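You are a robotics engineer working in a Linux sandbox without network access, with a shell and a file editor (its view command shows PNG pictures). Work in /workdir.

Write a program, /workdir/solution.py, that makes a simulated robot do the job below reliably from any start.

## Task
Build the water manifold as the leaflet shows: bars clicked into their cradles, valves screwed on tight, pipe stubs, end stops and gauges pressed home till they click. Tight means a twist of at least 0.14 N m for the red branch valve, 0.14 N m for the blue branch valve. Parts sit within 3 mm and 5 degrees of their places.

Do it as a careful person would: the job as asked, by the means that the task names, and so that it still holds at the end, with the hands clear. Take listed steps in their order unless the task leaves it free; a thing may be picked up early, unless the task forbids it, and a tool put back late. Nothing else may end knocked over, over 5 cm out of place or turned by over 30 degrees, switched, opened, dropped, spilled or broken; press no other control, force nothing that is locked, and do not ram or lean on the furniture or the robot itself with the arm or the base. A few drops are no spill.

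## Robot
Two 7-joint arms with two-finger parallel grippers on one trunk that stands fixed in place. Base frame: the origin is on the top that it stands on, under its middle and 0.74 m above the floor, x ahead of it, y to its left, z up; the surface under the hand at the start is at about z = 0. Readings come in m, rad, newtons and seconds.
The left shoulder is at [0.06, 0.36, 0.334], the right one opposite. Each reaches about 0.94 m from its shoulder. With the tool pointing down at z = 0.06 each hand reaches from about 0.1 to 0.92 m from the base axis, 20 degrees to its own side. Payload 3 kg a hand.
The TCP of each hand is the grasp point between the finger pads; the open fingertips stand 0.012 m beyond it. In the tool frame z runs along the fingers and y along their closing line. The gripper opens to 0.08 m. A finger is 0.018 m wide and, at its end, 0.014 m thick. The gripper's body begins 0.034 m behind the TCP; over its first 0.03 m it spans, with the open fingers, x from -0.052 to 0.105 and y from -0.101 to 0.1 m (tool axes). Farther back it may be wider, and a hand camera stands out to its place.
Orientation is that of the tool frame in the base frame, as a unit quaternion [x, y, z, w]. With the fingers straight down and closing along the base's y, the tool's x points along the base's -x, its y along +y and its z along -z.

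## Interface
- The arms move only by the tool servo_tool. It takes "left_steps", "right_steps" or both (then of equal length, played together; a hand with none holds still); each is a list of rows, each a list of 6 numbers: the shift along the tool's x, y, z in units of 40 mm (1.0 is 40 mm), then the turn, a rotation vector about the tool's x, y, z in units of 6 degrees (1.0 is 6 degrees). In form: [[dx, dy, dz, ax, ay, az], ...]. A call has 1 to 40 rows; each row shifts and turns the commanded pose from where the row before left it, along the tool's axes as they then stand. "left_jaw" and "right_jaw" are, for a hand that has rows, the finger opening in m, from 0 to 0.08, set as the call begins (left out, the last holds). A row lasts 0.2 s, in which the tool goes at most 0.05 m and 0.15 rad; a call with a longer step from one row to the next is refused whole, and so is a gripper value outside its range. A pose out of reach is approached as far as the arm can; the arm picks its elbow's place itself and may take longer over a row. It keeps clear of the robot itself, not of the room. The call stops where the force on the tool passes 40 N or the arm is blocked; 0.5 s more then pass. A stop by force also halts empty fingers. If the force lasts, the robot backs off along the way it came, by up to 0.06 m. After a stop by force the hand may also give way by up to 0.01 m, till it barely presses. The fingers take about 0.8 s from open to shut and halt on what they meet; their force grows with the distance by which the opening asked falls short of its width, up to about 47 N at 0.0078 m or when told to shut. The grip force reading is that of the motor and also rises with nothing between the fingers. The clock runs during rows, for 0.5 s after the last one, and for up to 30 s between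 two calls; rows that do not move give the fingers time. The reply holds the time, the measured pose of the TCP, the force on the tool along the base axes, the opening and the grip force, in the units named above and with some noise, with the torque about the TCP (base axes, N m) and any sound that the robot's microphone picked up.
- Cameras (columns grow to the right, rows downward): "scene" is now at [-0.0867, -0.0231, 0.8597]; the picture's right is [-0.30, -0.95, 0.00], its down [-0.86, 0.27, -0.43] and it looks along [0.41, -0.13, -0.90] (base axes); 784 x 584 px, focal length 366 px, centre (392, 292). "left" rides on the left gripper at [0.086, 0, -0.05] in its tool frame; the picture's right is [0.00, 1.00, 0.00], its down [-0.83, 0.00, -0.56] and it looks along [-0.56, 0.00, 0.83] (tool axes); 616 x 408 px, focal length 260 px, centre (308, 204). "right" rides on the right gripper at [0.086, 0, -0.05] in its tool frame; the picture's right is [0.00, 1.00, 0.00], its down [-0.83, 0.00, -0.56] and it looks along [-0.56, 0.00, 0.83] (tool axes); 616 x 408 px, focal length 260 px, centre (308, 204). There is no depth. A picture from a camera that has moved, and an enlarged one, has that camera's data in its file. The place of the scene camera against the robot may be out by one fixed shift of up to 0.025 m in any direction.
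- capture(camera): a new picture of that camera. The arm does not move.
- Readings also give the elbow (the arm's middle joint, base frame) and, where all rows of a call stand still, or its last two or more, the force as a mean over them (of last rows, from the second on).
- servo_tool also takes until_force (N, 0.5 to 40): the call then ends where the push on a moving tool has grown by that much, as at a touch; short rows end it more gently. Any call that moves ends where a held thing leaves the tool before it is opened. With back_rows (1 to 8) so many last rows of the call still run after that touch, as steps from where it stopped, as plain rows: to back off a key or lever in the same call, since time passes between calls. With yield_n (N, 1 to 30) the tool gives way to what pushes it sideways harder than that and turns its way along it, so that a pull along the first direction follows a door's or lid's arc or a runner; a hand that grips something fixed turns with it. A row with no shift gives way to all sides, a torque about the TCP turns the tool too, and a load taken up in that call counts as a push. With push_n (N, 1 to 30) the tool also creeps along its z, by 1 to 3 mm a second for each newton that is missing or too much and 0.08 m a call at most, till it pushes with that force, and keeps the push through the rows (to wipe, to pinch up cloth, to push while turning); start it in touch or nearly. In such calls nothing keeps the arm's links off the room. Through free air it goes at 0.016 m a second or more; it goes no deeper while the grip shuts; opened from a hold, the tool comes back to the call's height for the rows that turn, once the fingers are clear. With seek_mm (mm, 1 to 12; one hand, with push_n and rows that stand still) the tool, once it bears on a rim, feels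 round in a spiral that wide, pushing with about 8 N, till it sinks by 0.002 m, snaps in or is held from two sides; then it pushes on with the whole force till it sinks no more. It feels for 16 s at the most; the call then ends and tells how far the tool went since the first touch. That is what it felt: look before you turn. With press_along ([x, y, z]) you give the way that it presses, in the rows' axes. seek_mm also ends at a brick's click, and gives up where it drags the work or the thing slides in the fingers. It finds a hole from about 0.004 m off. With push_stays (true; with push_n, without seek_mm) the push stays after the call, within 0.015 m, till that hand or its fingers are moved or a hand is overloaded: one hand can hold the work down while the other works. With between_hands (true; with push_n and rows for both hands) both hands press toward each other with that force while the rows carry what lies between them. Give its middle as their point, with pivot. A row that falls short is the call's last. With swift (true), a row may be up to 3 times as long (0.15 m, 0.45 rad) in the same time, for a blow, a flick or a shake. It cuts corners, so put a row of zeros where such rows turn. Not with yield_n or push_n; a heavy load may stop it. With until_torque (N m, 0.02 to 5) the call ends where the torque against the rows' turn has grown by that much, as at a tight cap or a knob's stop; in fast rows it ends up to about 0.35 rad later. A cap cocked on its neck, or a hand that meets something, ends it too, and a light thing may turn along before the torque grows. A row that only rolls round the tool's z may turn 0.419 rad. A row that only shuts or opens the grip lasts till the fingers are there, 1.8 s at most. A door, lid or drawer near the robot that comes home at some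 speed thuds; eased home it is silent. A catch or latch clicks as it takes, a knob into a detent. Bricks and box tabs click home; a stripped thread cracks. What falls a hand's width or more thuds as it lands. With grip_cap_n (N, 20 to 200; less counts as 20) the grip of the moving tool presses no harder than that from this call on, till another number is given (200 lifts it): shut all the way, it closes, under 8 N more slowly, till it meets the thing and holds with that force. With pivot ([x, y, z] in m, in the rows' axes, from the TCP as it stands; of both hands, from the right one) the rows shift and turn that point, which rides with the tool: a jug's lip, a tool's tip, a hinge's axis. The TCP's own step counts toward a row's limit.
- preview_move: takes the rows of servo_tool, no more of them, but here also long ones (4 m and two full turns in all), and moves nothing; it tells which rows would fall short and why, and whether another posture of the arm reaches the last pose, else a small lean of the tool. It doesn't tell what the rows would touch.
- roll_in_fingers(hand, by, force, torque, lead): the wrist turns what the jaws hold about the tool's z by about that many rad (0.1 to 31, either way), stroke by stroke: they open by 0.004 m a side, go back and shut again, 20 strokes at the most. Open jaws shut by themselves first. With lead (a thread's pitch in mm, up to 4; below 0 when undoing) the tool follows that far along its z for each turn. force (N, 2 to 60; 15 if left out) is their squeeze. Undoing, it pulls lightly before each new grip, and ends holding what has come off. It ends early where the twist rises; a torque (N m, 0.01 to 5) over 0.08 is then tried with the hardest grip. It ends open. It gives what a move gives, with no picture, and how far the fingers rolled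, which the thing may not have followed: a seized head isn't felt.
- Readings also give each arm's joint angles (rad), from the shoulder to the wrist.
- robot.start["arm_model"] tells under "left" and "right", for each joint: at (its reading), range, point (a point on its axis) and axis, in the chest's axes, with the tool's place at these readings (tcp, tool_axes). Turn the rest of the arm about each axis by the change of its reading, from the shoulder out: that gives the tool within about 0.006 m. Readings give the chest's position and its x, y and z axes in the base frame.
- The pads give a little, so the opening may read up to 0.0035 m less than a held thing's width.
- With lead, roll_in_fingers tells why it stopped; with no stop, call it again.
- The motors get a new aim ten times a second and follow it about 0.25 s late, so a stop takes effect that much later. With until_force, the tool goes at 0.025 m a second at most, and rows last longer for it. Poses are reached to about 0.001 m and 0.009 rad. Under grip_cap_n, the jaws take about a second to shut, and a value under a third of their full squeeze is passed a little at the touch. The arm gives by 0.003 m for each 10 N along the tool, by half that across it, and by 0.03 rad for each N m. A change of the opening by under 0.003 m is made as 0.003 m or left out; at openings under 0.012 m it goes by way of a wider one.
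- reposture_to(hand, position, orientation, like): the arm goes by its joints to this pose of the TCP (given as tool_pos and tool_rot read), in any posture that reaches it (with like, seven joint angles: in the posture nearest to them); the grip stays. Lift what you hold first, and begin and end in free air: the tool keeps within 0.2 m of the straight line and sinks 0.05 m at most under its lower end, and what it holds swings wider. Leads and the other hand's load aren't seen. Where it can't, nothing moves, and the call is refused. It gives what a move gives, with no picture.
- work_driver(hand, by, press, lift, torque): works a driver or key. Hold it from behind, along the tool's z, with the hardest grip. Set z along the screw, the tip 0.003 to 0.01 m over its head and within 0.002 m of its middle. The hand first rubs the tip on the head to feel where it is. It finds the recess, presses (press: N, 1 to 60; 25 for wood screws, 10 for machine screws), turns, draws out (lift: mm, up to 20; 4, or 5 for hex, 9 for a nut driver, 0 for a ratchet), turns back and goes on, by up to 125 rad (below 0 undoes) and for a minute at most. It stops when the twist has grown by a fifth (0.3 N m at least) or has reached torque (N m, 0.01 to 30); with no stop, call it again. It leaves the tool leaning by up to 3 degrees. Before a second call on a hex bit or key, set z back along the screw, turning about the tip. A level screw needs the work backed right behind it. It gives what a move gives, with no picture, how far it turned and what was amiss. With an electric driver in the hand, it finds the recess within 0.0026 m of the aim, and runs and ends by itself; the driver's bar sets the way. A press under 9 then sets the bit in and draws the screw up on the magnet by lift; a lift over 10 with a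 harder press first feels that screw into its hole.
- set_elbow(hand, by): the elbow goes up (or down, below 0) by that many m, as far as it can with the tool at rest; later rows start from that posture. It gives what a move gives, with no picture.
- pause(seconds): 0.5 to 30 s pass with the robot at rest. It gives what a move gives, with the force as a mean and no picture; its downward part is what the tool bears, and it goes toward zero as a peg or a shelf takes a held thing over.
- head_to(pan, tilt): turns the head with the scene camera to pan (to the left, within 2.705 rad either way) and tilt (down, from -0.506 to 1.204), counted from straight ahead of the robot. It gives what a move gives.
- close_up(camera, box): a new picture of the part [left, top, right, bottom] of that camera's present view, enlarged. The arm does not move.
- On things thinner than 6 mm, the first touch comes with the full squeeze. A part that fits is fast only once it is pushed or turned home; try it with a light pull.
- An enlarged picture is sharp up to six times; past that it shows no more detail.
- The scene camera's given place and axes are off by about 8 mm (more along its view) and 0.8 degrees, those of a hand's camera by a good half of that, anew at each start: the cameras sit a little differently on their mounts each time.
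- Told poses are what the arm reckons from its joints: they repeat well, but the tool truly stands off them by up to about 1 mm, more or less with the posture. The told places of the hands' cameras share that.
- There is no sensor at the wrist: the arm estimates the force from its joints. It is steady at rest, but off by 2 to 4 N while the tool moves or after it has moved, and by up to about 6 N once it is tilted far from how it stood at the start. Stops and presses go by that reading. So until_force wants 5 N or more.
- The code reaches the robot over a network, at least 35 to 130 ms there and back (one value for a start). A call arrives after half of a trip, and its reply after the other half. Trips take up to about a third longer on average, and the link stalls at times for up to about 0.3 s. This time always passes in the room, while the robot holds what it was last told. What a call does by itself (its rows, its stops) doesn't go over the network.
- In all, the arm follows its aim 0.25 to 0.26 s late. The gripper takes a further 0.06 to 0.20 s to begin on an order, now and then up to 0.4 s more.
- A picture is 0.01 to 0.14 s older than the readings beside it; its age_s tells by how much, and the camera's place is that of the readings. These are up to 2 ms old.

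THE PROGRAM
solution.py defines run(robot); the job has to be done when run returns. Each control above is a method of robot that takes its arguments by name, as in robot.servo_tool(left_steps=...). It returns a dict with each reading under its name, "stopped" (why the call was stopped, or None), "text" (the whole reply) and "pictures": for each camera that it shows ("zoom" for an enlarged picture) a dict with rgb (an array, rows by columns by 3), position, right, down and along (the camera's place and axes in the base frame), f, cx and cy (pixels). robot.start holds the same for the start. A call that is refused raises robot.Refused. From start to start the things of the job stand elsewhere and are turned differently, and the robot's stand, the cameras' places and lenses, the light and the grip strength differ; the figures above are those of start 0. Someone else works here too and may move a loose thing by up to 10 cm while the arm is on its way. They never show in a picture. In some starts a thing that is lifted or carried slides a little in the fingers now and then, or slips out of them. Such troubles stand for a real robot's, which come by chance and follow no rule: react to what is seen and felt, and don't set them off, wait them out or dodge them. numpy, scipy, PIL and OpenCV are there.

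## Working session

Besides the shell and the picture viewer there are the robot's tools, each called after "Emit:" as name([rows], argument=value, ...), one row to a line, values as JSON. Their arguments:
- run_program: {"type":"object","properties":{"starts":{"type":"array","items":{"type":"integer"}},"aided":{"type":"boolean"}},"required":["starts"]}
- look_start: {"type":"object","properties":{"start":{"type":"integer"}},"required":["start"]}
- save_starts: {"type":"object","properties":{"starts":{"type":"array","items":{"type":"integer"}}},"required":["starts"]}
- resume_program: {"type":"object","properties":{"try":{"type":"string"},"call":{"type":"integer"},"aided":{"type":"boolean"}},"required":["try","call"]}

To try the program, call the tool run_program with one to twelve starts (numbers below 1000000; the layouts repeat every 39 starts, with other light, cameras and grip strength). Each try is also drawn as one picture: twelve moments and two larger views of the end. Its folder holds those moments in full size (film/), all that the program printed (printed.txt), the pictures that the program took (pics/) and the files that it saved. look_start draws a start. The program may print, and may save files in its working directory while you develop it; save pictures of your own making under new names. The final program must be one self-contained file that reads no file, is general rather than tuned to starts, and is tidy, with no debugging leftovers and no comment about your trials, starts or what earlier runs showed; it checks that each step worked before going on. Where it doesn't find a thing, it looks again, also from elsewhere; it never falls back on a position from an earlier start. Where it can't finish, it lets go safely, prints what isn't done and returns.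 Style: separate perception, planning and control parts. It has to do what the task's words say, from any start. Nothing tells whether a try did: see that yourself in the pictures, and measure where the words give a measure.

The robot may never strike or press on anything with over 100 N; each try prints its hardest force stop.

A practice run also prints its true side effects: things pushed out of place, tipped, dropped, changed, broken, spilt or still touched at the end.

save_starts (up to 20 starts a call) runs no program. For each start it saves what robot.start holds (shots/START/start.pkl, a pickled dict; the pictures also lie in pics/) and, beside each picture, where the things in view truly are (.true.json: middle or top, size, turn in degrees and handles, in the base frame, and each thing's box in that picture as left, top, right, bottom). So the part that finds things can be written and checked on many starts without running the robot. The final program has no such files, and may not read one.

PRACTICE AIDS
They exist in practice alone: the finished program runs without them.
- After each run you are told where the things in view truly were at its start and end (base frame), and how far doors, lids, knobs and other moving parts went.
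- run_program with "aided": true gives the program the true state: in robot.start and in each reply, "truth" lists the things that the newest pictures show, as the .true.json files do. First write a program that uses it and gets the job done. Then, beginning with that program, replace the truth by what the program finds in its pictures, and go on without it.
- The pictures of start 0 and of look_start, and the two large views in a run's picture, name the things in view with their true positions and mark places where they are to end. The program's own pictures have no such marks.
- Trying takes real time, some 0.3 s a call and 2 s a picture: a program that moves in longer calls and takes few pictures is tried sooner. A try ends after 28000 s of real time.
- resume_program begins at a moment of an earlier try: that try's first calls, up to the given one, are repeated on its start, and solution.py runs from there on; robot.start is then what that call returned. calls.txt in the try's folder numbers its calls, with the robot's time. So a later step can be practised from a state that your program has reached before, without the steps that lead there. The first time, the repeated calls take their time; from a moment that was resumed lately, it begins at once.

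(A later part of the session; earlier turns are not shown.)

```bash
cd /workdir && cat src/60_body.py src/62_pilot.py
```

```text
# ======================================================================================
# Control: the robot's calls
# ======================================================================================

GIVE = np.array([0.12, 0.12, 0.3]) * MM  # how far the arm yields for each newton
PLAY = 0.9 * MM  # the arm follows its aim no closer than this


class Setback(Exception):
    """A step did not work out, and the job may go on another way."""


class OutOfReach(Setback):
    """The arm can't do what was planned; nothing has been touched."""


class Body:
    """Moves the arms and keeps their newest readings."""
    ROW_UNITS = np.repeat([40 * MM, 6 * DEG], 3)

    def __init__(self, robot):
        self.robot, self.reading, self.reply = robot, dict(robot.start), {}
        self.snaps = self.pops = 0  # how many things have been heard to click home, and to pop out
        self.arms = {hand: Arm(robot.start, hand) for hand in HANDS}
        self.aims = {hand: self.tool(hand) for hand in HANDS}  # the commanded poses, from which servo rows count

    def call(self, name, **arguments):
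        self.reply = getattr(self.robot, name)(**arguments)
        self.reading.update(self.reply)
        heard = str(self.reply.get("heard", ""))
        self.snaps, self.pops = self.snaps + heard.count("snap"), self.pops + heard.count("pop")
        return self.reply

    @property
    def clicks(self):
        return self.snaps - self.pops

    def tool(self, hand):
        return frame(Rotation.from_quat(self.reading[hand + "_tool_rot"]).as_matrix(), self.reading[hand + "_tool_pos"])

    def posture(self, hand):
        return np.array(self.reading[hand + "_joint angles"])

    def width(self, hand):
        return self.reading[hand + "_gripper_width"]

    def force(self, hand):
        return np.array(self.reply.get(hand + "_mean force", self.reading[hand + "_force"]))

    def moment(self, hand):
        return np.array(self.reading[hand + "_moment"])

    def balls(self, hand):
        return self.arms[hand].balls(self.posture(hand))

    def rest(self, seconds=0.5):
        self.call("pause", seconds=seconds)

    def note_aim(self, hand, aim):
        """Notes the commanded pose; an arm that was stopped or fell short aims where it is."""
        distance, angle = gap(aim, self.tool(hand))
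        self.aims[hand] = self.tool(hand) if self.reply["stopped"] or distance > 20 * MM or angle > 0.1 else aim

    def rows(self, hand, poses, step, turn):
        """Servo rows through a list of poses."""
        rows, here = [], self.aims[hand]
        for goal in poses:
            distance, angle = gap(here, goal)
            for pose in between(here, goal, int(max(distance / step, angle / turn)) + 1):
                move = inverse(here) @ pose
                rows.append(np.r_[move[:3, 3], rotvec(move[:3, :3])] / self.ROW_UNITS)
                here = pose
        return np.array(rows).tolist()

    def reaches(self, hand, goal):
        """Whether the robot itself deems a straight way to a pose possible."""
        rows = self.rows(hand, [goal], 0.02, 0.3)
        return f"{hand} hand would fall short" not in self.robot.preview_move(**{hand + "_steps": rows})

    def servo(self, hand, rows, jaw=None, **options):
        if jaw is not None:
            options[hand + "_jaw"] = float(jaw)
        self.call("servo_tool", **{hand + "_steps": rows}, **options)
        if "push_n" in options:
            self.note_aim(hand, raised(self.tool(hand), -GIVE[2] * options["push_n"]))
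        else:
            self.note_aim(hand, functools.reduce(np.matmul, map(twist, rows * self.ROW_UNITS), self.aims[hand]))
        return self.reply["stopped"]

    def glide(self, hand, *poses, step=0.02, turn=0.1, still=0, **options):
        """Moves the tool on straight lines; tells why it was stopped, if it was."""
        rows = self.rows(hand, poses, step, turn) + [[0.0] * 6] * still
        for first in range(0, len(rows), 40):
            stopped = self.servo(hand, rows[first:first + 40], **options)
            if stopped:
                return stopped
        return None

    def stay(self, hand, rows=1, **options):
        return self.servo(hand, [[0.0] * 6] * rows, **options)

    def nudge(self, hand, offset):
        """Shifts the commanded pose by an offset in the base frame, and waits for the force to settle."""
        return self.glide(hand, shift(*offset) @ self.aims[hand], step=3 * MM, still=3)

    def settle(self, hand, goal):
        """Brings the free tool to a pose, and takes out what it stands off by more than the arm's play."""
        self.glide(hand, goal, step=5 * MM, still=2)
        off = self.tool(hand)[:3, 3] - goal[:3, 3]
        if np.abs(off).max() > PLAY:
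            self.nudge(hand, -off * (np.abs(off) > PLAY))

    def roll(self, hand, angle, offset=None):
        """Rolls the tool about its z: swiftly, or slowly with a small shift (base frame) on the way."""
        n = int(abs(angle) / (0.4 if offset is None else 0.12)) + 1
        along = np.zeros(3) if offset is None else offset @ self.tool(hand)[:3, :3]
        return self.servo(hand, [[*along / (n * 40 * MM), 0.0, 0.0, angle / (n * 6 * DEG)]] * n)

    def set_jaws(self, hand, opening):
        """Sets the empty fingers; they can't make a small change, and go by way of a narrower opening."""
        if 1.5 * MM < abs(self.width(hand) - opening) < 4 * MM and opening > 0.02:
            self.stay(hand, jaw=opening - 8 * MM)
        if abs(self.width(hand) - opening) > 3 * MM:
            self.stay(hand, jaw=opening)

    def swing(self, hand, posture, tool=None, splits=2):
        """Goes by the joints to a posture; where the robot finds no way, by halves, and at last on a straight line."""
        arm = self.arms[hand]
        goal = arm.tool_pose(posture) if tool is None else tool
        try:
            reply = self.call("reposture_to", hand=hand, position=goal[:3, 3].tolist(), like=posture.tolist(),
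                              orientation=Rotation.from_matrix(goal[:3, :3]).as_quat().tolist())
        except self.robot.Refused as refusal:
            if splits:
                self.swing(hand, (self.posture(hand) + posture) / 2, None, splits - 1)
                self.swing(hand, posture, tool, splits - 1)
            elif self.glide(hand, goal, still=1) or gap(self.tool(hand), goal)[0] > 5 * MM:
                raise OutOfReach(f"the {hand} arm can't get there") from refusal
        else:
            self.note_aim(hand, goal)
            if reply["stopped"]:
                raise Setback(f"the {hand} arm was stopped: {reply['stopped']}")

    def travel(self, hand, route, tool=None):
        """Follows a route of postures in legs that are nearly straight for the tool."""
        arm, legs = self.arms[hand], []
        for a, b in zip(route, route[1:]):
            for n in range(1, 9):
                ends = a + np.linspace(0, 1, 2 * n + 1)[:, None] * (b - a)
                places = arm.tool_pose(ends)[:, :3, 3]
                bulge = np.linalg.norm(places[1::2] - (places[:-1:2] + places[2::2]) / 2, axis=1)
                if bulge.max() < 0.04 and np.abs(b - a)[:6].max() / n < 1.3:
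                    break
            legs += list(ends[2::2])
        for k, posture in enumerate(legs):
            self.swing(hand, posture, tool if k == len(legs) - 1 else None)

    def picture(self, hand, box=None):
        if box is None:
            return self.robot.capture(camera=hand)["pictures"][hand]
        return self.robot.close_up(camera=hand, box=[float(v) for v in box])["pictures"]["zoom"]

    def fine_picture(self, hand):
        """The whole view at twice its size, put together from four enlarged quarters."""
        h, w = np.array(self.robot.start["pictures"][hand]["rgb"].shape[:2]) / 2
        quarters = [[self.picture(hand, (x, y, x + w, y + h)) for x in (0, w)] for y in (0, h)]
        return {**quarters[0][0], "rgb": np.vstack([np.hstack([q["rgb"] for q in row]) for row in quarters])}


# ======================================================================================
# Control: getting about and looking round
# ======================================================================================

class Pilot:
    """Takes the hands to places along free ways, one at a time, and looks from there."""

    def __init__(self, body):
        self.body = body
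        self.scene = Scene([arm.foot for arm in body.arms.values()])
        self.cameras = {h: Camera(body.reading["pictures"][h], body.tool(h)) for h in HANDS}

    def room(self, hand, other_postures=None):
        arms = self.body.arms
        postures = self.body.posture(other(hand))[None] if other_postures is None else other_postures
        return Room(arms[hand], self.scene.things + self.scene.unseen, arms[other(hand)].balls(postures), self.scene.bench)

    def move(self, hand, posture, tool=None, load=None):
        load = load or Load(self.body.width(hand))
        route = Router(self.room(hand), load, self.body.posture(hand), posture).route()
        if route is None:
            raise OutOfReach(f"the {hand} arm has no free way")
        self.body.travel(hand, route, tool)

    def park(self, hand, posture=PARKS[0]):
        if np.abs(self.body.posture(hand) - posture).max() > 0.2:
            self.move(hand, posture)

    def make_room(self, station, load):
        """Parks the other arm in the nearest posture that leaves room at a station."""
        def room_left(park):
            free = self.room(station.hand, park[None]).link_clearance(np.array([station.low, station.posture]), load)
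            return min(free.min(), 10 * MM)
        idle = other(station.hand)
        self.park(idle, max(sorted(PARKS, key=lambda park: np.abs(park - self.body.posture(idle)).max()), key=room_left))

    def go(self, station, load):
        self.make_room(station, load)
        self.move(station.hand, station.posture, station.hover, load)
        if station.lift and not self.body.reaches(station.hand, station.tool):
            raise OutOfReach(f"the {station.hand} hand can't get down there")

    def go_empty(self, station, opening):
        """Takes an empty hand to a station. Its fingers open only there, where they are known to have room."""
        body, hand = self.body, station.hand
        body.set_jaws(hand, min(opening, body.width(hand)))
        self.go(station, Load(body.width(hand)))
        body.set_jaws(hand, opening)

    def shot(self, hand, picture):
        own = self.body.balls(hand)[:len(ARM_BALLS)]
        return Shot(picture, self.body.tool(hand), self.body.width(hand), np.r_[own, self.body.balls(other(hand))])

    def reach(self, hand, tools):
        """Takes a hand to the handiest of some tool poses and opens it wide, if it can get to one."""
        station = cheapest(stations(self.room(hand, PARKS), tools, Load(WIDE_OPEN), 0.0, self.body.posture(hand)))
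        if station is None:
            return False
        try:
            self.go_empty(station, WIDE_OPEN)
        except Setback:
            return False
        self.body.rest()
        return True

    def shoot_over(self, hand, places, height=0.45):
        """Pictures straight down from above those of the places that the hand gets to."""
        return [self.shot(hand, self.body.fine_picture(hand)) for x, y in places
                if self.reach(hand, self.cameras[hand].overhead((x, y, height), ALL_ROUND))]

    def seek_board(self):
        """Looks down on the middle of the bench till the board is seen."""
        for hand, x, y in (("left", 0.33, 0.0), ("left", 0.3, 0.2), ("right", 0.3, -0.2), ("right", 0.4, 0.0)):
            camera = self.cameras[hand]
            for shot in self.shoot_over(hand, [(x, y)], 0.5):
                camera.cast = colour_cast([shot.picture])
                board = find_board(camera.view(shot), self.scene.fixed)
                if board:
                    return board
        raise Setback("the board is nowhere to be seen")

    def sweep(self, hand, offset=(0, 0)):
        """Pictures of one hand's half of the bench."""
        side, y = self.body.arms[hand].side, self.scene.board.middle[1]
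        places = [(0.2, y + side * 0.12), (0.42, y + side * 0.12), (0.52, y + side * 0.42), (0.27, y + side * 0.45)]
        return self.shoot_over(hand, np.add(places + [(0.08, side * 0.62)] * int(side * y > -0.15), offset))

    def circle(self, hand):
        """Pictures of the board from all sides."""
        above = self.scene.board.middle + 0.15 * EZ
        return [self.shot(hand, self.body.picture(hand)) for yaw in ALL_ROUND[3::6]
                if self.reach(hand, frame(pointing_down(yaw + np.array([0, -20, 20]) * DEG), above))]

    def survey(self):
        """Finds the board, learns how the cameras sit, and finds all that is on the bench."""
        scene, wide, board_poses = self.scene, [], []
        scene.set_board(self.seek_board())
        for hand, camera in self.cameras.items():
            far, near = self.sweep(hand), self.circle(hand)
            wide += camera.calibrate(far, near, scene.board) if far else []
            board_poses.append(scene.board.pose)
        scene.board.pose = between(*board_poses, 2)[0]
        leaflet = find_leaflet(wide, scene.board)
        scene.fixed += [leaflet] if leaflet else []
        scene.update(wide)
        scene.unseen = [] if leaflet else scene.unseen[1:]

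    def look(self, hand, close=False):
        """What a hand's camera shows now; `close` adds an enlarged view of what is before the fingers."""
        self.body.rest()
        pictures = [self.body.picture(hand)]
        if close:
            h, w = pictures[0]["rgb"].shape[:2]
            pictures.append(self.body.picture(hand, (0.25 * w, 0.35 * h, 0.75 * w, 0.85 * h)))
        return [self.cameras[hand].view(self.shot(hand, picture)) for picture in pictures]

    def views_over(self, place):
        """Views down on a place from one side after the other, by whichever hand gets there."""
        hands = sorted(HANDS, key=lambda h: abs(np.linalg.norm(self.body.arms[h].foot - place) - 0.4))
        offsets = ((0, 0), (0.04, 0.11), (0.04, -0.11), (0.13, 0), (-0.1, 0), (0.2, 0))
        for hand, offset in itertools.product(hands, offsets):
            yield from map(self.cameras[hand].view, self.shoot_over(hand, [place[:2] + offset], 0.38))

    def look_over(self, place):
        """Looks down on the things round a place, and from more sides if a part is missing."""
        source, views = self.views_over(place), []
        for count in (1, 2):
            views += itertools.islice(source, count)
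            self.scene.update(views, place, 0.22)
            if not self.scene.missing():
                return
        self.scene.add_strays(views, place, 0.25)

    def look_everywhere(self, offset):
        """Looks the whole bench over for what is missing."""
        views = [camera.view(shot) for hand, camera in self.cameras.items() for shot in self.sweep(hand, offset)]
        self.scene.update(views)
        self.scene.add_strays(views)
```

```bash
cd /workdir && cat src/70_skills.py
```

```text
# ======================================================================================
# Control: handling the parts
# ======================================================================================

THREAD_TURNS, THREAD_PITCH = 3, 1.5 * MM
THREAD_PUSH = 13  # N, to set a valve on the start of its thread
TOUCH = 6  # N, a force that is surely more than the reading's error
WEIGHTS = {"bar": 5.5, "valve": 2.0}  # N; the other parts weigh next to nothing
# A part that has gone in stands less than this above its place.
SUNK = {**dict.fromkeys(DEPTHS, 10 * MM), "bar": 3.5 * MM, "valve": 8.3 * MM}


class Astray(Setback):
    """A part is not where it was put."""

    def __init__(self, part):
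        super().__init__(f"the {part} is not where it was put")
        self.part = part


class Fitter:
    """Takes parts, sets them down, puts them on and presses them home."""

    def __init__(self, pilot, planner):
        self.pilot, self.planner = pilot, planner
        self.body, self.scene = pilot.body, pilot.scene
        self.move = self.hold = None  # the move whose part is in a hand, and how it sits there

    # --- Taking and leaving -----------------------------------------------------------

    def approach(self, move):
        """Goes over a part and looks; gives the tool pose to take it in, or None if things have changed."""
        hand, thing, planned = move.hand, move.thing, move.thing.pose
        self.pilot.go_empty(move.pick, move.grasp.opening)
        views = self.pilot.look(hand)
        self.scene.update(views, thing.middle, 0.1)
        if thing in self.scene.loose and not self.scene.confirm(thing, views):
            self.scene.loose.remove(thing)
        tool = thing.pose @ inverse(planned) @ move.grasp.tool
        distance, angle = gap(tool, move.grasp.tool)
        if thing in self.scene.loose and distance < 8 * MM and angle < 10 * DEG and np.isfinite(
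                crowding(self.pilot.room(hand), tool[None], Load(move.grasp.opening), PICK_LIFT, 0.7 * MM)[0]):
            return tool
        return None

    def lower(self, hand, tool, force=9):
        """Brings the tool gently to a pose; gives how far above it a touch stopped it."""
        stopped = self.body.glide(hand, tool, until_force=force)
        if stopped and self.body.tool(hand)[2, 3] - tool[2, 3] > 2 * MM:
            before = self.body.force(hand)[2]
            self.body.stay(hand, 2)
            if max(before, self.body.force(hand)[2]) < 3:
                stopped = self.body.glide(hand, tool, until_force=force)
        return max(self.body.tool(hand)[2, 3] - tool[2, 3], 0.0) if stopped else 0.0

    def lift(self, hand, height):
        return self.body.glide(hand, raised(self.body.aims[hand], height), step=0.012)

    def take(self, move, tool):
        body, hand = self.body, move.hand
        body.glide(hand, raised(tool, PICK_LIFT), still=1)
        if self.lower(hand, raised(tool, 1 * MM)) > 2 * MM:
            raise Setback(f"something is in the way to the {move.thing}")
        body.settle(hand, tool)
        off = (inverse(body.tool(hand)) @ tool)[:3, 3] * (1 - EY)
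        body.stay(hand, jaw=0.0)
        if abs(body.width(hand) + 1 * MM - move.grasp.width) > 4.5 * MM:
            body.stay(hand, jaw=move.grasp.opening)
            raise Setback(f"the fingers missed the {move.thing}")
        self.scene.loose.remove(move.thing)
        self.move, self.hold = move, shift(*off) @ move.grasp.hold
        if move.way != "slide":
            self.lift(hand, PICK_LIFT)
        self.check_grip()
        if move.way != "slide" and move.thing.kind == "bar":
            self.study_hold()

    def check_grip(self):
        if self.body.width(self.move.hand) < self.move.grasp.width - 9 * MM:
            raise Setback(f"the {self.move.thing} slipped out of the fingers")

    def held(self):
        return Thing(self.move.thing.kind, self.move.thing.colour, self.body.tool(self.move.hand) @ self.hold)

    def bring(self, station):
        self.pilot.go(station, Load(self.body.width(station.hand), self.move.thing, self.hold))
        self.check_grip()

    def study_hold(self):
        """Sees how the part sits in the fingers; gives the views."""
        hand = self.move.hand
        views = self.pilot.look(hand, close=True)
        self.check_grip()
        part = self.held()
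        if fit_in_hand(part, self.body.tool(hand), self.body.width(hand), views, self.scene.things) > 0.2:
            self.hold = inverse(self.body.tool(hand)) @ part.pose
        return views

    def release(self, lift):
        """Opens the fingers and raises the hand; gives the pose that the part was left in."""
        move, pose = self.move, self.held().pose
        self.body.stay(move.hand, jaw=move.grasp.opening)
        self.move = None
        self.lift(move.hand, lift)
        return pose

    def set_down(self, station, target):
        """Leaves the held part in a pose on the bench."""
        move, hand = self.move, self.move.hand
        self.bring(station)
        self.scene.update(self.study_hold(), target[:3, 3], 0.1, [self.held()])
        floor = carry(target, move.thing.shape.corners)[:, 2].min()
        for tool in [*between(station.tool, target @ inverse(self.hold), 3)[::-1], station.tool]:
            tool = raised(tool, floor - 0.5 * MM - carry(tool @ self.hold, move.thing.shape.corners)[:, 2].min())
            fall = 1 * MM - carry(tool, Load(move.grasp.opening).shape.corners)[:, 2].min()
            if fall <= 0:
                break
        tool = raised(tool, max(fall, 0))
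        self.body.glide(hand, raised(tool, station.lift), still=1)
        zero = self.body.force(hand)
        short = self.lower(hand, tool)
        self.check_grip()
        if short > 10 * MM and not (move.thing.racked and self.seek(hand, tool) < 10 * MM):
            raise Setback(f"something is where the {move.thing} was to go")
        self.bear(hand, zero, 1)
        self.leave(station.lift)

    def leave(self, lift):
        """Lets go of a part on the bench, and looks how it came to rest."""
        thing, hand = self.move.thing, self.move.hand
        thing.pose = self.release(lift)
        thing.pose = at_rest(thing.kind, thing.pose, BOARD_TOP * self.scene.on_board(thing))
        self.scene.loose.append(thing)
        if not self.scene.confirm(thing, self.pilot.look(hand)):
            self.scene.loose.remove(thing)
            self.pilot.look_over(thing.middle)

    def slide(self, move):
        stopped = self.body.glide(move.hand, raised(move.target @ inverse(self.hold), 0.5 * MM), step=0.008, turn=0.05,
                                  until_force=20)
        self.leave(move.drop.lift)
        if stopped:
            raise Setback(f"the {move.thing} would not slide")

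    # --- Putting on -------------------------------------------------------------------

    def aim(self, place):
        """Looks at the held part and at what it goes on; gives the tool pose that has the part home."""
        views, nominal = self.study_hold(), place.base.part if place.base else self.scene.board
        base = Thing(nominal.kind, nominal.colour, nominal.pose)
        turn = 0.0 if base.kind in ROUND else 0.1 if base.kind == "valve" else 0.004
        others = without(self.scene.things, nominal) + [self.held()]
        if fit(base, views, others, frame(p=base.middle), (1.5 * MM, 1.5 * MM, 0, 0, 0, turn)) < 0.15:
            base.pose = nominal.pose
            score, _, shown = agreement(base, views, others)
            if place.base and self.body.pops and score < -0.3 and shown > 0.2:
                raise Astray(nominal)
        moved = base.pose @ inverse(nominal.pose) if base.kind != "valve" else frame(p=base.pose[:3, 3] - nominal.pose[:3, 3])
        return moved @ self.move.target @ inverse(self.hold)

    def seek(self, hand, home):
        """Feels round for the hole; gives how far above home the tool then is."""
        tool = self.body.tool(hand)
        self.body.stay(hand, 3, push_n=10, seek_mm=5, press_along=(-tool[2, :3]).tolist())
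        return self.body.tool(hand)[2, 3] - home[2, 3]

    def feel_down(self, hand, zero, floor, least):
        """Lowers the tool till it bears on something or is this far over a floor; gives how far over it is.

        It gives way sideways, and takes shorter steps near the floor.
        """
        body = self.body
        for _ in range(20):
            excess, height = body.force(hand) - zero, body.tool(hand)[2, 3] - floor
            sideways = GIVE[:2] * excess[:2] * (np.linalg.norm(excess[:2]) > 4)
            if height < least or excess[2] > TOUCH or body.nudge(hand, (*sideways, -3 * MM if height > 5 * MM else -1.2 * MM)):
                break
        return body.tool(hand)[2, 3] - floor

    def put_on(self, place):
        """Lowers the held part into its place; gives the force reading of no touch, and the tool's height when it's home."""
        body, hand, kind = self.body, self.move.hand, place.part.kind
        for height in DEPTHS[kind] + np.array([18, 5]) * MM:
            home = self.aim(place)
            if gap(home, self.move.drop.tool)[1] > 20 * DEG:
                raise Setback(f"the {place.part} has turned in the fingers")
            stopped = body.glide(hand, raised(home, height), step=0.008, still=2, until_force=12)
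            if stopped and gap(body.tool(hand), raised(home, height))[0] > 4 * MM:
                raise Setback(f"something is where the {place.part} was to go")
        body.settle(hand, raised(home, height))
        body.nudge(hand, -2 * MM * EZ)
        zero, level, floor = body.force(hand), body.moment(hand), home[2, 3]
        self.feel_down(hand, zero, floor, 8 * MM)
        borne_at = np.cross(EZ, body.moment(hand) - level)
        if self.feel_down(hand, zero, floor, -3 * MM) > (12 * MM if kind == "bar" else SUNK[kind]):
            self.seek(hand, home)
        if kind == "bar":
            along = place.part.pose[:3, 0]
            self.ease_in(hand, zero, floor, -np.copysign(1, borne_at @ along) * along)
        self.check_grip()
        return zero, floor

    def ease_in(self, hand, zero, floor, direction):
        """Draws a bar whose end rests on a cradle's wall along till it drops in: one way, then the other."""
        for way, steps in ((direction, 5), (-direction, 9)):
            for _ in range(steps):
                if self.feel_down(hand, zero, floor, -3 * MM) < SUNK["bar"]:
                    return
                if (zero - self.body.force(hand)) @ way > 12 or self.body.nudge(hand, 1 * MM * way):
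                    break

    def bear(self, hand, zero, wanted, clicks=np.inf):
        """Makes the hand press down with a force, giving way sideways, unless so many clicks are in before."""
        for _ in range(5):
            excess = self.body.force(hand) - zero - wanted * EZ
            settled = abs(excess[2]) < 2 and np.linalg.norm(excess[:2]) < 4
            if settled or self.body.clicks >= clicks or self.body.nudge(hand, GIVE * excess):
                break

    def press(self, hand, zero, clicks, most=34):
        """Presses down harder and harder till so many clicks are in, and tells whether they are."""
        for wanted in np.linspace(12, most - zero[2], 6):
            self.bear(hand, zero, wanted, clicks)
        return self.body.clicks >= clicks

    def mount(self, place):
        """Puts the held part on, presses it and lets go. A bar would spring out again if it were clicked in the hand."""
        body, hand, kind, lift = self.body, self.move.hand, place.part.kind, self.move.drop.lift
        self.bring(self.move.drop)
        clicks = body.clicks + (kind != "valve")
        for _ in range(3):
            zero, floor = self.put_on(place)
            if body.tool(hand)[2, 3] < floor + SUNK[kind]:
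                if kind == "valve":
                    self.bear(hand, zero, THREAD_PUSH)
                elif kind != "bar":
                    self.press(hand, zero, clicks)
                self.bear(hand, zero, WEIGHTS.get(kind, 0) + 4)
                place.clicks = clicks
                self.scene.mounted.append(place.part)
                self.release(lift)
                return
            self.lift(hand, floor + DEPTHS[kind] + 15 * MM - body.aims[hand][2, 3])
        raise Setback(f"the {place.part} does not go in")

    def press_home(self, part, clicks):
        """Presses on a mounted part with the shut fingers till so many clicks are in."""
        body, station = self.body, self.planner.pressing_station(part)
        if station is None:
            raise OutOfReach(f"no hand gets over the {part}")
        hand = station.hand
        self.go(station, 0.0)
        self.lower(hand, raised(station.tool, 12 * MM))
        body.nudge(hand, -2 * MM * EZ)
        zero = body.force(hand)
        there = self.feel_down(hand, zero, station.tool[2, 3], -6 * MM) > -5 * MM
        if there and not self.press(hand, zero, clicks, 37):
            body.nudge(hand, -3 * MM * EZ)
        self.lift(hand, station.hover[2, 3] - body.aims[hand][2, 3])
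        if not there:
            raise Astray(part)

    def go(self, station, opening):
        """Takes an empty hand to a station, which is shunned from then on if that fails."""
        self.planner.shunned.append(station)
        self.pilot.go_empty(station, opening)
        self.planner.shunned.pop()


class Screwer:
    """Screws a valve down, stroke by stroke, by the flats of its neck.

    A tight valve forces the jaws apart as they turn on. That is felt, and it keeps the twist within bounds.
    The thread has whole turns, so the lever ends up the way it stood when the thread was started.
    """
    HEIGHT, OPENING = VALVE_TOP + 4 * MM, 36 * MM
    SQUEEZE, LEAN = 28, 1.5 * MM  # N in the grip; how far the hand is pushed down against the arm's give
    FLATS, LEG = 60 * DEG, 20 * DEG
    RISE = 5 * MM  # lifts a valve off its thread, not off its stud

    def __init__(self, fitter, place):
        self.fitter, self.body, self.place, self.valve = fitter, fitter.body, place, place.part
        found = fitter.planner.turning_station(carry(self.valve.pose, self.HEIGHT * EZ), self.OPENING)
        if found is None:
            raise OutOfReach(f"no hand has room to turn the {self.valve}")
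        self.station, self.back, self.on = found
        self.hand, self.angle = self.station.hand, 0.0

    def roll(self, angle, offset=None):
        self.angle += angle
        return self.body.roll(self.hand, angle, offset)

    def study(self):
        """The valve on its stud as the hand above sees it from both sides of its lever, and how well that fits."""
        views, rated, valve = [], [], self.valve
        middle, aside = (self.back + self.on) / 2, np.array([35, -35]) * DEG
        facing = middle + wrap(heading(self.station.tool[:3, 0]) - heading(valve.pose[:3, 0]) - middle)
        for angle in np.clip(facing, self.back + aside[0], self.on - aside[0]) + aside:
            self.roll(angle - self.angle)
            views += self.fitter.pilot.look(self.hand, close=True)[1:]
        others = without(self.fitter.scene.things, valve)
        for yaw in ALL_ROUND[::2]:
            seen = Thing(valve.kind, valve.colour, valve.pose @ shift(z=2 * MM) @ spin(EZ, yaw))
            rated.append((agreement(seen, views, others)[0], seen))
        seen = max(rated, key=lambda r: r[0])[1]
        fit(seen, views, others, seen.pose, (1 * MM, 1 * MM, 3 * MM, 0, 0, 0.3))
        return seen, agreement(seen, views, others)[0]

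    def come_down(self, seen, angle):
        """Lowers the open jaws round the neck, square to the first pair of flats from a roll angle on."""
        body, hand = self.body, self.hand
        square = heading(body.aims[hand][:3, 0]) - heading(seen.pose[:3, 0])
        self.roll(angle - self.angle + (square + self.angle - angle) % self.FLATS)
        tool = frame(pointing_down(heading(-body.aims[hand][:3, 0])), (*seen.pose[:2, 3], self.station.tool[2, 3]))
        if self.fitter.lower(hand, tool) > 2 * MM:
            raise Setback(f"something is in the way to the {self.valve}")
        body.settle(hand, tool)

    def restart_thread(self, seen, turn):
        """Lifts the valve off the start of its thread, and sets it on again turned clockwise by an angle."""
        body, hand = self.body, self.hand
        self.come_down(seen, min(self.back + max(-turn, 0), self.on - self.FLATS))
        free = body.tool(hand)[:3, 3]
        body.stay(hand, jaw=0.0, grip_cap_n=self.SQUEEZE)
        body.nudge(hand, (body.tool(hand)[:3, 3] - free) * (1, 1, 0) + self.RISE * EZ)
        self.roll(np.clip(self.angle + turn, self.back, self.on) - self.angle, np.zeros(3))
        body.nudge(hand, -self.RISE / 2 * EZ)
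        zero = body.force(hand)
        for push in (THREAD_PUSH, WEIGHTS["valve"] + 4):
            self.fitter.bear(hand, zero, push)
        body.stay(hand, jaw=self.OPENING, grip_cap_n=200)
        self.fitter.lift(hand, self.station.lift)

    def stroke(self):
        """Grips the valve and turns it, following it down and sideways; gives the angle, and whether it's tight."""
        body, hand, start, widths, tight = self.body, self.hand, self.angle, [], False
        free, sinks = body.tool(hand)[:3, 3], THREAD_PITCH * self.LEG / (2 * np.pi)
        body.stay(hand, jaw=0.0, grip_cap_n=self.SQUEEZE)
        body.nudge(hand, -self.LEAN * EZ)
        while self.angle + self.LEG <= self.on and not tight:
            widths.append(body.width(hand))
            pulled = (body.tool(hand)[:3, 3] - free) * (1, 1, 0)
            free = free + pulled
            if self.roll(self.LEG, pulled - sinks * EZ):
                break
            tight = body.width(hand) > min(widths) + 0.5 * MM
        body.stay(hand, jaw=self.OPENING, grip_cap_n=200)
        body.nudge(hand, (self.LEAN + len(widths) * sinks) * EZ)
        return self.angle - start, tight

    def screw(self):
        """Sets the lever the way the leaflet shows it, and turns the valve down its thread and tight."""
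        place, turned, tight = self.place, 0.0, False
        self.fitter.go(self.station, self.OPENING)
        for tries_left in (2, 1, 0):
            seen, score = self.study()
            if score < 0.15 and not place.turns:
                raise Astray(self.valve)
            turn = wrap(heading(seen.pose[:3, 0]) - heading(self.valve.pose[:3, 0]))
            if place.turns or abs(turn) < 3.3 * DEG or not tries_left:
                break
            self.restart_thread(seen, turn)
        self.come_down(seen, self.back)
        while turned < 2 * np.pi * (THREAD_TURNS + 1) and not tight:
            self.roll(-((self.angle - self.back) // self.FLATS) * self.FLATS)
            angle, tight = self.stroke()
            turned += angle
        self.fitter.lift(self.hand, self.station.lift)
        place.turns += turned / (2 * np.pi)
        place.tight = tight and place.turns > THREAD_TURNS - 0.5
```

```bash
cd /workdir && cat src/80_job.py; cat dev/common.py; cat dev/trace.py
```

```text
# ======================================================================================
# The job
# ======================================================================================

class Job:
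    """Works through the leaflet, and deals with what goes wrong on the way."""

    def __init__(self, robot):
        self.body = Body(robot)
        self.pilot = Pilot(self.body)
        self.scene = self.pilot.scene
        self.planner = Planner(self.body.arms, self.scene, self.body.posture)
        self.fitter = Fitter(self.pilot, self.planner)
        self.places, self.mendings = [], 0

    def carry_out(self, move, place=None):
        """Makes a move, unless the look before it shows that it has to be planned anew."""
        fitter = self.fitter
        try:
            tool = fitter.approach(move)
            if tool is None:
                if move.thing not in self.scene.loose and self.scene.missing():
                    self.planner.shunned.append(move.pick)
                    self.pilot.look_over(move.thing.middle)
                return
            fitter.take(move, tool)
            if move.way == "mount":
                fitter.mount(place)
            elif move.way == "slide":
                fitter.slide(move)
            else:
                fitter.set_down(move.drop, move.target)
        except Setback as setback:
            self.planner.shunned += [move.drop if fitter.move else move.pick] * (1 + isinstance(setback, OutOfReach))
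            self.recover(move.hand, setback)

    def recover(self, hand, setback):
        """Puts back what a hand still holds, gets it clear, and looks how things stand."""
        fitter, where = self.fitter, self.body.tool(hand)[:3, 3]
        if where[2] < 0.25:
            fitter.lift(hand, 0.04)
        if fitter.move and self.body.width(hand) > 5 * MM:
            where = fitter.move.thing.middle
            try:
                fitter.set_down(fitter.move.pick, fitter.move.thing.pose)
            except Setback as new_setback:
                setback = new_setback
                self.let_go()
        fitter.move = None
        if isinstance(setback, Astray):
            where = setback.part.middle
            self.undo(next(place for place in self.places if place.part is setback.part))
        if self.scene.missing() or not isinstance(setback, OutOfReach):
            self.pilot.look_over(where)

    def undo(self, place):
        """Counts a mounted part among the loose ones again, unless it is screwed on or carries another."""
        place.done = False
        if not place.turns and not any(p.base is place and p.part in self.scene.mounted for p in self.places):
            self.scene.mounted.remove(place.part)
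            self.scene.loose.append(Thing(place.part.kind, place.part.colour, place.part.pose))
            place.clicks = 0

    def let_go(self):
        """Lowers a held part onto whatever is under it, and opens the fingers."""
        fitter = self.fitter
        if fitter.move:
            hand = fitter.move.hand
            tool = self.body.tool(hand)
            if self.body.width(hand) > 5 * MM:
                fitter.lower(hand, raised(tool, -fitter.held().points[:, 2].min()))
            fitter.release(PICK_LIFT)

    def fetch(self, place):
        """Gets a part to its place."""
        offsets = iter([(0, 0), (0.06, 0.06), (-0.04, -0.06)])
        for _ in range(14):
            self.mend(place)
            if place.part in self.scene.mounted or (place.base and not place.base.done):
                return
            move = self.planner.next_move(place)
            if move:
                self.carry_out(move, place)
            elif (offset := next(offsets, None)) is not None:
                self.pilot.look_everywhere(offset)
            else:
                return

    def attempt(self, skill, *arguments):
        try:
            skill(*arguments)
        except Setback as setback:
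            self.recover(min(HANDS, key=lambda h: self.body.tool(h)[2, 3]), setback)

    def screw(self, place):
        Screwer(self.fitter, place).screw()

    def press(self, part, clicks):
        """Presses on a mounted part if a click is wanting."""
        if part in self.scene.mounted and self.body.clicks < clicks:
            self.attempt(self.fitter.press_home, part, clicks)

    def mend(self, place):
        """Presses the bars again, that of a place first, where a click is wanting and a thing was heard to spring out."""
        clicks = max(place.clicks, self.clicks_due())
        if self.body.clicks < clicks and self.mendings < 2 * self.body.pops:
            self.mendings += 1
            bars = [p.part for p in self.places if p.done and p.base is None]
            for bar in sorted(bars, key=lambda bar: bar is not place.bar):
                self.press(bar, clicks)

    def fasten(self, place):
        """Presses a mounted part till it clicks, or screws it tight. A bar that stays loose is to be put on anew."""
        is_valve = place.part.kind == "valve"
        for _ in range(3):
            if not is_valve:
                self.press(place.part, place.clicks)
            self.mend(place)
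            if is_valve and place.part in self.scene.mounted and not place.tight and place.turns < 2 * THREAD_TURNS + 1:
                self.attempt(self.screw, place)
        if place.part in self.scene.mounted:
            place.done = place.tight if is_valve else self.body.clicks >= place.clicks
            if not place.done and place.base is None:
                self.undo(place)

    def clicks_due(self):
        return sum(place.done and place.part.kind != "valve" for place in self.places)

    def work(self):
        self.pilot.survey()
        self.places = leaflet_steps(self.scene.board)
        for thing in list(self.planner.hemmed_in(self.places)):
            move = thing in self.scene.loose and self.planner.first_of([(thing, None, 1)])
            if move:
                self.carry_out(move)
        for place in self.places * 2:
            for _ in range(2):
                if not place.done and (place.base is None or place.base.done):
                    self.fetch(place)
                    self.fasten(place)
        for place in self.places:
            if place.done and place.part.kind in ("bar", "end stop", "gauge"):
                self.press(place.part, self.clicks_due())

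    def finish(self):
        """Gets the hands clear, and tells what is left undone."""
        self.let_go()
        for hand in HANDS:
            try:
                self.pilot.park(hand)
            except Setback:
                self.fitter.lift(hand, 0.1)
        undone = [str(place.part) for place in self.places if not place.done]
        print("Not done: " + ", ".join(undone) if undone or not self.places else "The manifold is built.")


def run(robot):
    job = Job(robot)
    try:
        job.work()
    except (Setback, robot.Refused) as trouble:
        print(f"The work had to stop: {trouble}")
    job.finish()
import sys,glob,json,pickle,time,os
sys.path.insert(0,'/workdir/dev')
from mont import mont,lab
for _f in sorted(glob.glob('/workdir/src/*.py')): exec(compile(open(_f).read(),_f,'exec'))
def loadpic(f):
    f=f.rsplit('.',1)[0] if f.endswith(('.png','.json')) else f
    d=json.load(open(f+'.json'))
    d={k:(np.array(v) if isinstance(v,list) else v) for k,v in d.items()}
    d['rgb']=np.ascontiguousarray(cv2.imread(f+'.png')[...,::-1]);return d
PAL=np.array([[60,90,60],[110,150,190],[0,220,255],[0,0,255],[255,60,0],[255,255,255],[110,110,110],[255,0,255]],float)
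def showclass(v): return (np.moveaxis(v.share,0,-1)/255@PAL[:7]).clip(0,255).astype('u1')
def overlay(v,things,im=None,others=None,col=(0,255,0),k=1):
    im=np.ascontiguousarray(v.rgb[...,::-1]) if im is None else im
    if k!=1 and im.shape[1]==v.size[0]: im=cv2.resize(im,None,fx=k,fy=k,interpolation=cv2.INTER_CUBIC)
    for t in things:
        P,n,i=outline(v,t,others or things,count=900)
        for u in (v.project(P)+.5)*k-.5: im[int(round(u[1])),int(round(u[0]))]=col
    return im
def wire(v,things,im=None,col=(255,0,255),k=1):
    im=np.ascontiguousarray(v.rgb[...,::-1]) if im is None else im
    if k!=1 and im.shape[1]==v.size[0]: im=cv2.resize(im,None,fx=k,fy=k,interpolation=cv2.INTER_CUBIC)
    for t in things:
        for s in t.shape.solids:
            c=carry(t.pose,s.corners)
            if v.local(c)[:,2].min()<0.005: continue
            u=cv2.convexHull(((v.project(c)+.5)*k-.5).astype('f4'))
            cv2.polylines(im,[(u*16).astype('i4')],True,col,1,cv2.LINE_AA,4)
    return im
def load_survey(d):
    D=pickle.load(open(d+'/survey.pkl','rb'))
    shots={h:[[Shot(dict(p,rgb=cv2.imdecode(p['rgb'],1)),o,b) for p,o,b in l] for l in D['shots'][h]] for h in HANDS}
    cams={}
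    for h in HANDS:
        c=Camera.__new__(Camera);c.on_tool=D['on_tool'][h];c.mount=np.eye(4);c.cast=0.;cams[h]=c
    return D,shots,cams
def truth_of(s):
    out=[]
    for f in glob.glob('/workdir/shots/%d/pics/*.true.json'%(s%39)):
        for t in json.load(open(f))['things']:
            if not any(u['name']==t['name'] and np.linalg.norm(np.subtract(u['centre'],t['centre']))<0.005 for u in out): out.append(t)
    return out
def kind_of(name):
    w=name.split();return {'bar':'bar','valve':'valve','stub':w[0]+' stub','stop':'end stop','gauge':'gauge','holder':'rack'}.get(w[-1])
def draw(things,k=500):
    im=np.zeros((int(.95*k),int(1.9*k),3),'u1');f=lambda p:np.c_[(0.95-p[:,1])*k,(0.82-p[:,0])*k]
    for t in things:
        for s in t.shape.solids:
            cv2.polylines(im,[(cv2.convexHull(f(carry(t.pose,s.corners)).astype('f4'))*16).astype('i4')],True,PAL[s.colour].tolist(),1,cv2.LINE_AA,4)
    return im
def load_scene(f,s):
    start=pickle.load(open('/workdir/shots/%d/start.pkl'%(s%39),'rb'));arms={h:Arm(start,h) for h in HANDS}
    sc=Scene([a.foot for a in arms.values()]);sc.unseen=[]
    for t in [Thing(*t) for t in pickle.load(open(f,'rb'))]:
        if t.kind=='board': sc.set_board(t)
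        elif t.kind=='leaflet': sc.fixed.append(t)
        elif t.kind not in('mast','arm foot'): sc.loose.append(t)
    return arms,sc
np.set_printoptions(precision=3,suppress=True,linewidth=200)
def picture_of(d,nums):
    fs=sorted(glob.glob(d+'/pics/*.png'),key=lambda f:int(f.split('/')[-1].split('_')[0]))[3:];ps=[loadpic(fs[n]) for n in nums]
    if len(ps)==4: return {**ps[0],'rgb':np.vstack([np.hstack([ps[0]['rgb'],ps[1]['rgb']]),np.hstack([ps[2]['rgb'],ps[3]['rgb']])])}
    return ps[0]
def told(p): return frame(Rotation.from_matrix(np.transpose([p['right'],p['down'],p['along']])).as_matrix(),p['position'])
def calls(d):
    out=[];f=open(d+'/calls.pkl','rb')
    while 1:
        try: out.append(pickle.load(f))
        except Exception: return out
def view_of(d,spec):
    nums,mount,cast,fingers,balls=spec;p=picture_of(d,nums);v=View(p,told(p)@mount if mount[2,2]>.9 else mount,cast);v.mask_robot(fingers,balls);return v
def crop(v,im,p,r=.06,n=300):
    u=v.project(p);h=max(int(r*v.f/v.local(p)[2]),10)
    M=np.array([[n/2/h,0,n/2-u[0]*n/2/h],[0,n/2/h,n/2-u[1]*n/2/h]]);return cv2.warpAffine(im,M,(n,n),flags=cv2.INTER_CUBIC)
def dumps(d):
    out=[];f=open(d+'/dump.pkl','rb')
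    while 1:
        try: out.append(pickle.load(f))
        except Exception: return out
PARKED=PARKS[0]


# ---------------- development tracing ----------------
import time,pickle,traceback,os
_L=open('log.txt','w');_J={}
def _log(*a):
    t=_J['job'].body.reading['t'] if _J else 0
    print('%6.1f #%d'%(t,_J.get('n',0)),*a,file=_L,flush=True)
def _mm(v): return np.round(np.asarray(v)*1000,1).tolist()
def _dg(v): return np.round(np.asarray(v)/DEG,1).tolist()
def _d(A,B):
    D=inverse(A)@B;return _mm(D[:3,3]),_dg(rotvec(D[:3,:3]))
def _wrap(cls,name,before=None,after=None):
    old=getattr(cls,name)
    def new(self,*a,**k):
        c=before(self,*a,**k) if before else None
        r=old(self,*a,**k)
        if after: after(self,c,r,*a,**k)
        return r
    setattr(cls,name,new)
def _wire(v,things,name):
    im=np.ascontiguousarray(v.rgb[...,::-1])
    for t in things:
        P,n,i=outline(v,t,things,count=500)
        for u in v.project(P).round().astype(int): im[u[1],u[0]]=(0,255,0)
    cv2.imwrite('o%04d_%s.jpg'%(_J['n'],name),im)
class _R:
    def __init__(s,r): s.r=r;s.start=r.start;s.Refused=r.Refused
    def __getattr__(s,n):
        f=getattr(s.r,n)
        def g(**k):
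            _J['n']=_J.get('n',0)+1
            try: r=f(**k)
            except s.r.Refused as e: _J['n']-=1;_log('REFUSED',n,str(e)[:40]);raise
            for p in (r.get('pictures') or {}).values(): p['nums']=[_J.get('p',0)];_J['p']=_J.get('p',0)+1
            if n=='roll_in_fingers' or r.get('heard') or r.get('stopped'):
                h=k.get('hand') or ('left' if 'left_steps' in k else 'right')
                st=str(r.get('stopped'));st=st.replace('the force on the tool changed by as much as was asked','touch').split(';')[0][-70:]
                _log('   ',n[:5],st,'heard',r.get('heard'),'pos',_mm(r.get(h+'_tool_pos',0)),'F',r.get(h+'_force'),'w',r.get(h+'_gripper_width'),*(('rolled',r.get('fingers rolled'),r.get('strokes'),'M',r.get(h+'_moment')) if n[0:2]=='ro' else ()))
            return r
        return g
def _scene(j): return [(t.kind,t.colour,t.pose) for t in j.scene.things]
_wrap(Pilot,'survey',None,lambda s,c,r:(_log('survey',len(s.scene.loose),'missing',dict(s.scene.missing()),'board',_mm(s.scene.board.pose[:3,3]),[_mm(c.on_tool[:3,3]) for c in s.cameras.values()]),pickle.dump(_scene(s),open('scene.pkl','wb'))))
_wrap(Pilot,'look_over',lambda s,p:_log('LOOK_OVER',_mm(p)))
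_wrap(Pilot,'look_everywhere',lambda s,p:_log('LOOK_EVERYWHERE',dict(s.scene.missing())))
_wrap(Planner,'next_move',lambda s,p:time.process_time(),lambda s,c,m,p:(_log('PLAN',p.part,'%.0fs'%(time.process_time()-c),*((m.hand,m.way,m.thing,_mm(m.thing.middle),'w',_mm(m.grasp.width),'lean',_dg([lean_of(m.pick.tool),lean_of(m.drop.tool)]),'to',_mm(m.drop.tool[:3,3]),'cost %.1f'%m.cost) if m else ('NONE',))),pickle.dump(_scene(s),open('scene_last.pkl','wb'))))
_fp=Body.fine_picture
def _fine(s,h): p=_fp(s,h);p['nums']=list(range(p['nums'][0],p['nums'][0]+4));return p
Body.fine_picture=_fine
def _cv(s,c,v,shot): v.spec=(shot.picture.get('nums'),None,s.cast,[carry(shot.tool,f.corners) for f in hand_shape(round(shot.opening/MM)).solids[:4]],shot.balls);v.cam=s
_wrap(Camera,'view',None,_cv)
_D=open('dump.pkl','wb')
def _dump(tag,views,things,extra): pickle.dump((tag,_J['n'],[(v.spec[0],v.pose)+v.spec[2:] for v in views],[(t.kind,t.colour,t.pose) for t in things],extra),_D);_D.flush()
def _str(s,c,r,views,*a):
    new=[t for t in s.loose if t not in c[0]];_log('  STRAYS %.0fs'%(time.process_time()-c[1]),[(str(t),_mm(t.middle),t.pose[2,:3].round(2).tolist()) for t in new],'missing',dict(s.missing()))
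    if views: _wire(views[0],s.things,'stray')
_wrap(Scene,'add_strays',lambda s,v,*a:(_dump('stray',v,s.things,a),(list(s.loose),time.process_time()))[1],_str)
_wrap(Scene,'confirm',None,lambda s,c,r,t,v:r or (_log('  UNCONFIRMED',t,_mm(t.middle)),_wire(v[0],s.things,'unconf')))
def _upd(s,c,r,views,*a):
    new=[t for t in s.loose if t not in c];gone=[t for t in c if t not in s.loose]
    if a and views and (new or gone):
        _log('  update new',[(str(t),_mm(t.middle),round(t.axis[2],1)) for t in new],'gone',[(str(t),_mm(t.middle)) for t in gone]);_wire(views[0],s.things,'upd')
_wrap(Scene,'update',lambda s,v,*a:(_dump('update',v,s.things,a[:2]),list(s.loose))[1],_upd)
_wrap(Fitter,'approach',None,lambda s,c,r,m:_log('  approach',None if r is None else _d(m.grasp.tool,r)))
_wrap(Fitter,'take',None,lambda s,c,r,m,t:_log('  took w',s.body.width(m.hand),s.body.reading[m.hand+'_gripper_force']))
_fih=fit_in_hand
def fit_in_hand(thing,tool,w,views,others):
    p=thing.pose;_dump('hold',views,others,(thing.kind,thing.colour,p,tool,w));r=_fih(thing,tool,w,views,others);D=inverse(tool)@thing.pose@inverse(p)@tool
    _log('  hold %.2f'%r,_mm(D[:3,3]),_dg(rotvec(D[:3,:3])));_J['views']=views;_wire(views[-1],[thing]+others,'hold');return r
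def _aim(s,c,r,p):
    _J['home']=r;part=r@s.hold;_log('  aim part-nominal',_mm(part[:3,3]-p.part.pose[:3,3]),'tool',_mm(r[:3,3]))
_wrap(Fitter,'aim',None,_aim)
_wrap(Fitter,'seek',None,lambda s,c,r,h,home:_log('  SEEK left',_mm(r),_mm(s.body.tool(h)[:3,3]-home[:3,3])))
_wrap(Fitter,'press',None,lambda s,c,r,h,z,*m:_log('  press',r,'F',(s.body.force(h)-z).round(0).tolist(),'zero',z.round(0).tolist()))
def _rel(s,lift):
    if s.move.way=='mount' and 'home' in _J: _log('  release at home+',_mm(s.body.tool(s.move.hand)[:3,3]-_J['home'][:3,3]),_d(_J['home'],s.body.tool(s.move.hand))[1])
_wrap(Fitter,'release',_rel)
_wrap(Fitter,'press_home',lambda s,p,c:_log('PRESS_HOME',p,s.body.clicks,c))
_wrap(Job,'undo',lambda s,p:_log('UNDO',p.part,_mm(p.part.middle)))
_wrap(Screwer,'study',None,lambda s,c,r:_log('  valve %.2f'%r[1],*_d(s.valve.pose,r[0].pose)))
_wrap(Screwer,'screw',lambda s:_log('SCREW',s.valve,_mm(s.valve.pose[:3,3])),lambda s,c,r:_log('  screwed',s.place.tight,round(s.place.turns,2),'FINAL YAW',_d(s.valve.pose,s.study()[0].pose)[1][2]))
_wrap(Planner,'pressing_station',None,lambda s,c,r,p:_log('  pressing',r and (r.hand,_mm(carry(inverse(p.pose),r.tool[:3,3])),_dg(lean_of(r.tool)),round(r.cost,1))))
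def _guard(s,p):
    if time.process_time()-_J['c0']>1200 or time.time()-_J['t0']>8000: raise RuntimeError('dev guard')
_wrap(Job,'fetch',_guard)
_wrap(Planner,'next_move',_guard)
_wrap(Planner,'turning_station',None,lambda s,c,r,*a:_log('  turning',r and (r[0].hand,_dg(r[1:]),round(r[0].cost,1))))
_wrap(Fitter,'ease_in',lambda s,h,z,f,d:(s.body.tool(h)[2,3]-f,s.body.tool(h)[:3,3]),lambda s,c,r,h,z,f,d:c[0]>SUNK['bar'] and _log('  EASED from',_mm(c[0]),'way',d.round(1).tolist(),'moved',_mm(s.body.tool(h)[:3,3]-c[1])))
_wrap(Fitter,'put_on',None,lambda s,c,r,p:_log('  on:' if s.body.tool(s.move.hand)[2,3]-r[1]<SUNK[p.part.kind] else '  NOT SEATED','above',_mm(s.body.tool(s.move.hand)[2,3]-r[1]),'F',(s.body.force(s.move.hand)-r[0]).round(1).tolist()))
_wrap(Body,'reaches',None,lambda s,c,r,h,g:r or _log('  NO REACH',h,_mm(g[:3,3]),s.posture(h).tolist()))
def _sw(s,c,r,h,q,*a):
    if np.abs(s.posture(h)-q).max()>.3: _log('  POSTURE OFF',h,q.round(2).tolist(),s.posture(h).round(2).tolist())
_wrap(Body,'swing',None,_sw)
_C=open('calls.pkl','wb')
def _call(s,c,r,name,**k):
    pickle.dump((_J['n'],name,k,{a:b for a,b in r.items() if a not in('pictures','text')}),_C);_C.flush()
_wrap(Body,'call',None,_call)
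_wrap(Job,'recover',lambda s,h,e:_log('SETBACK',h,e,'w',s.body.width(h)))
def run(robot):
    t0=_J['t0']=time.time();_J['c0']=time.process_time();job=_J['job']=Job(_R(robot))
    try: job.work()
    except Exception as e: _log('CRASH',traceback.format_exc());print('CRASH',repr(e))
    job.finish();_log('END',[str(p.part) for p in job.places if not p.done],'real',round(time.time()-t0),'cpu',round(time.process_time()))
```

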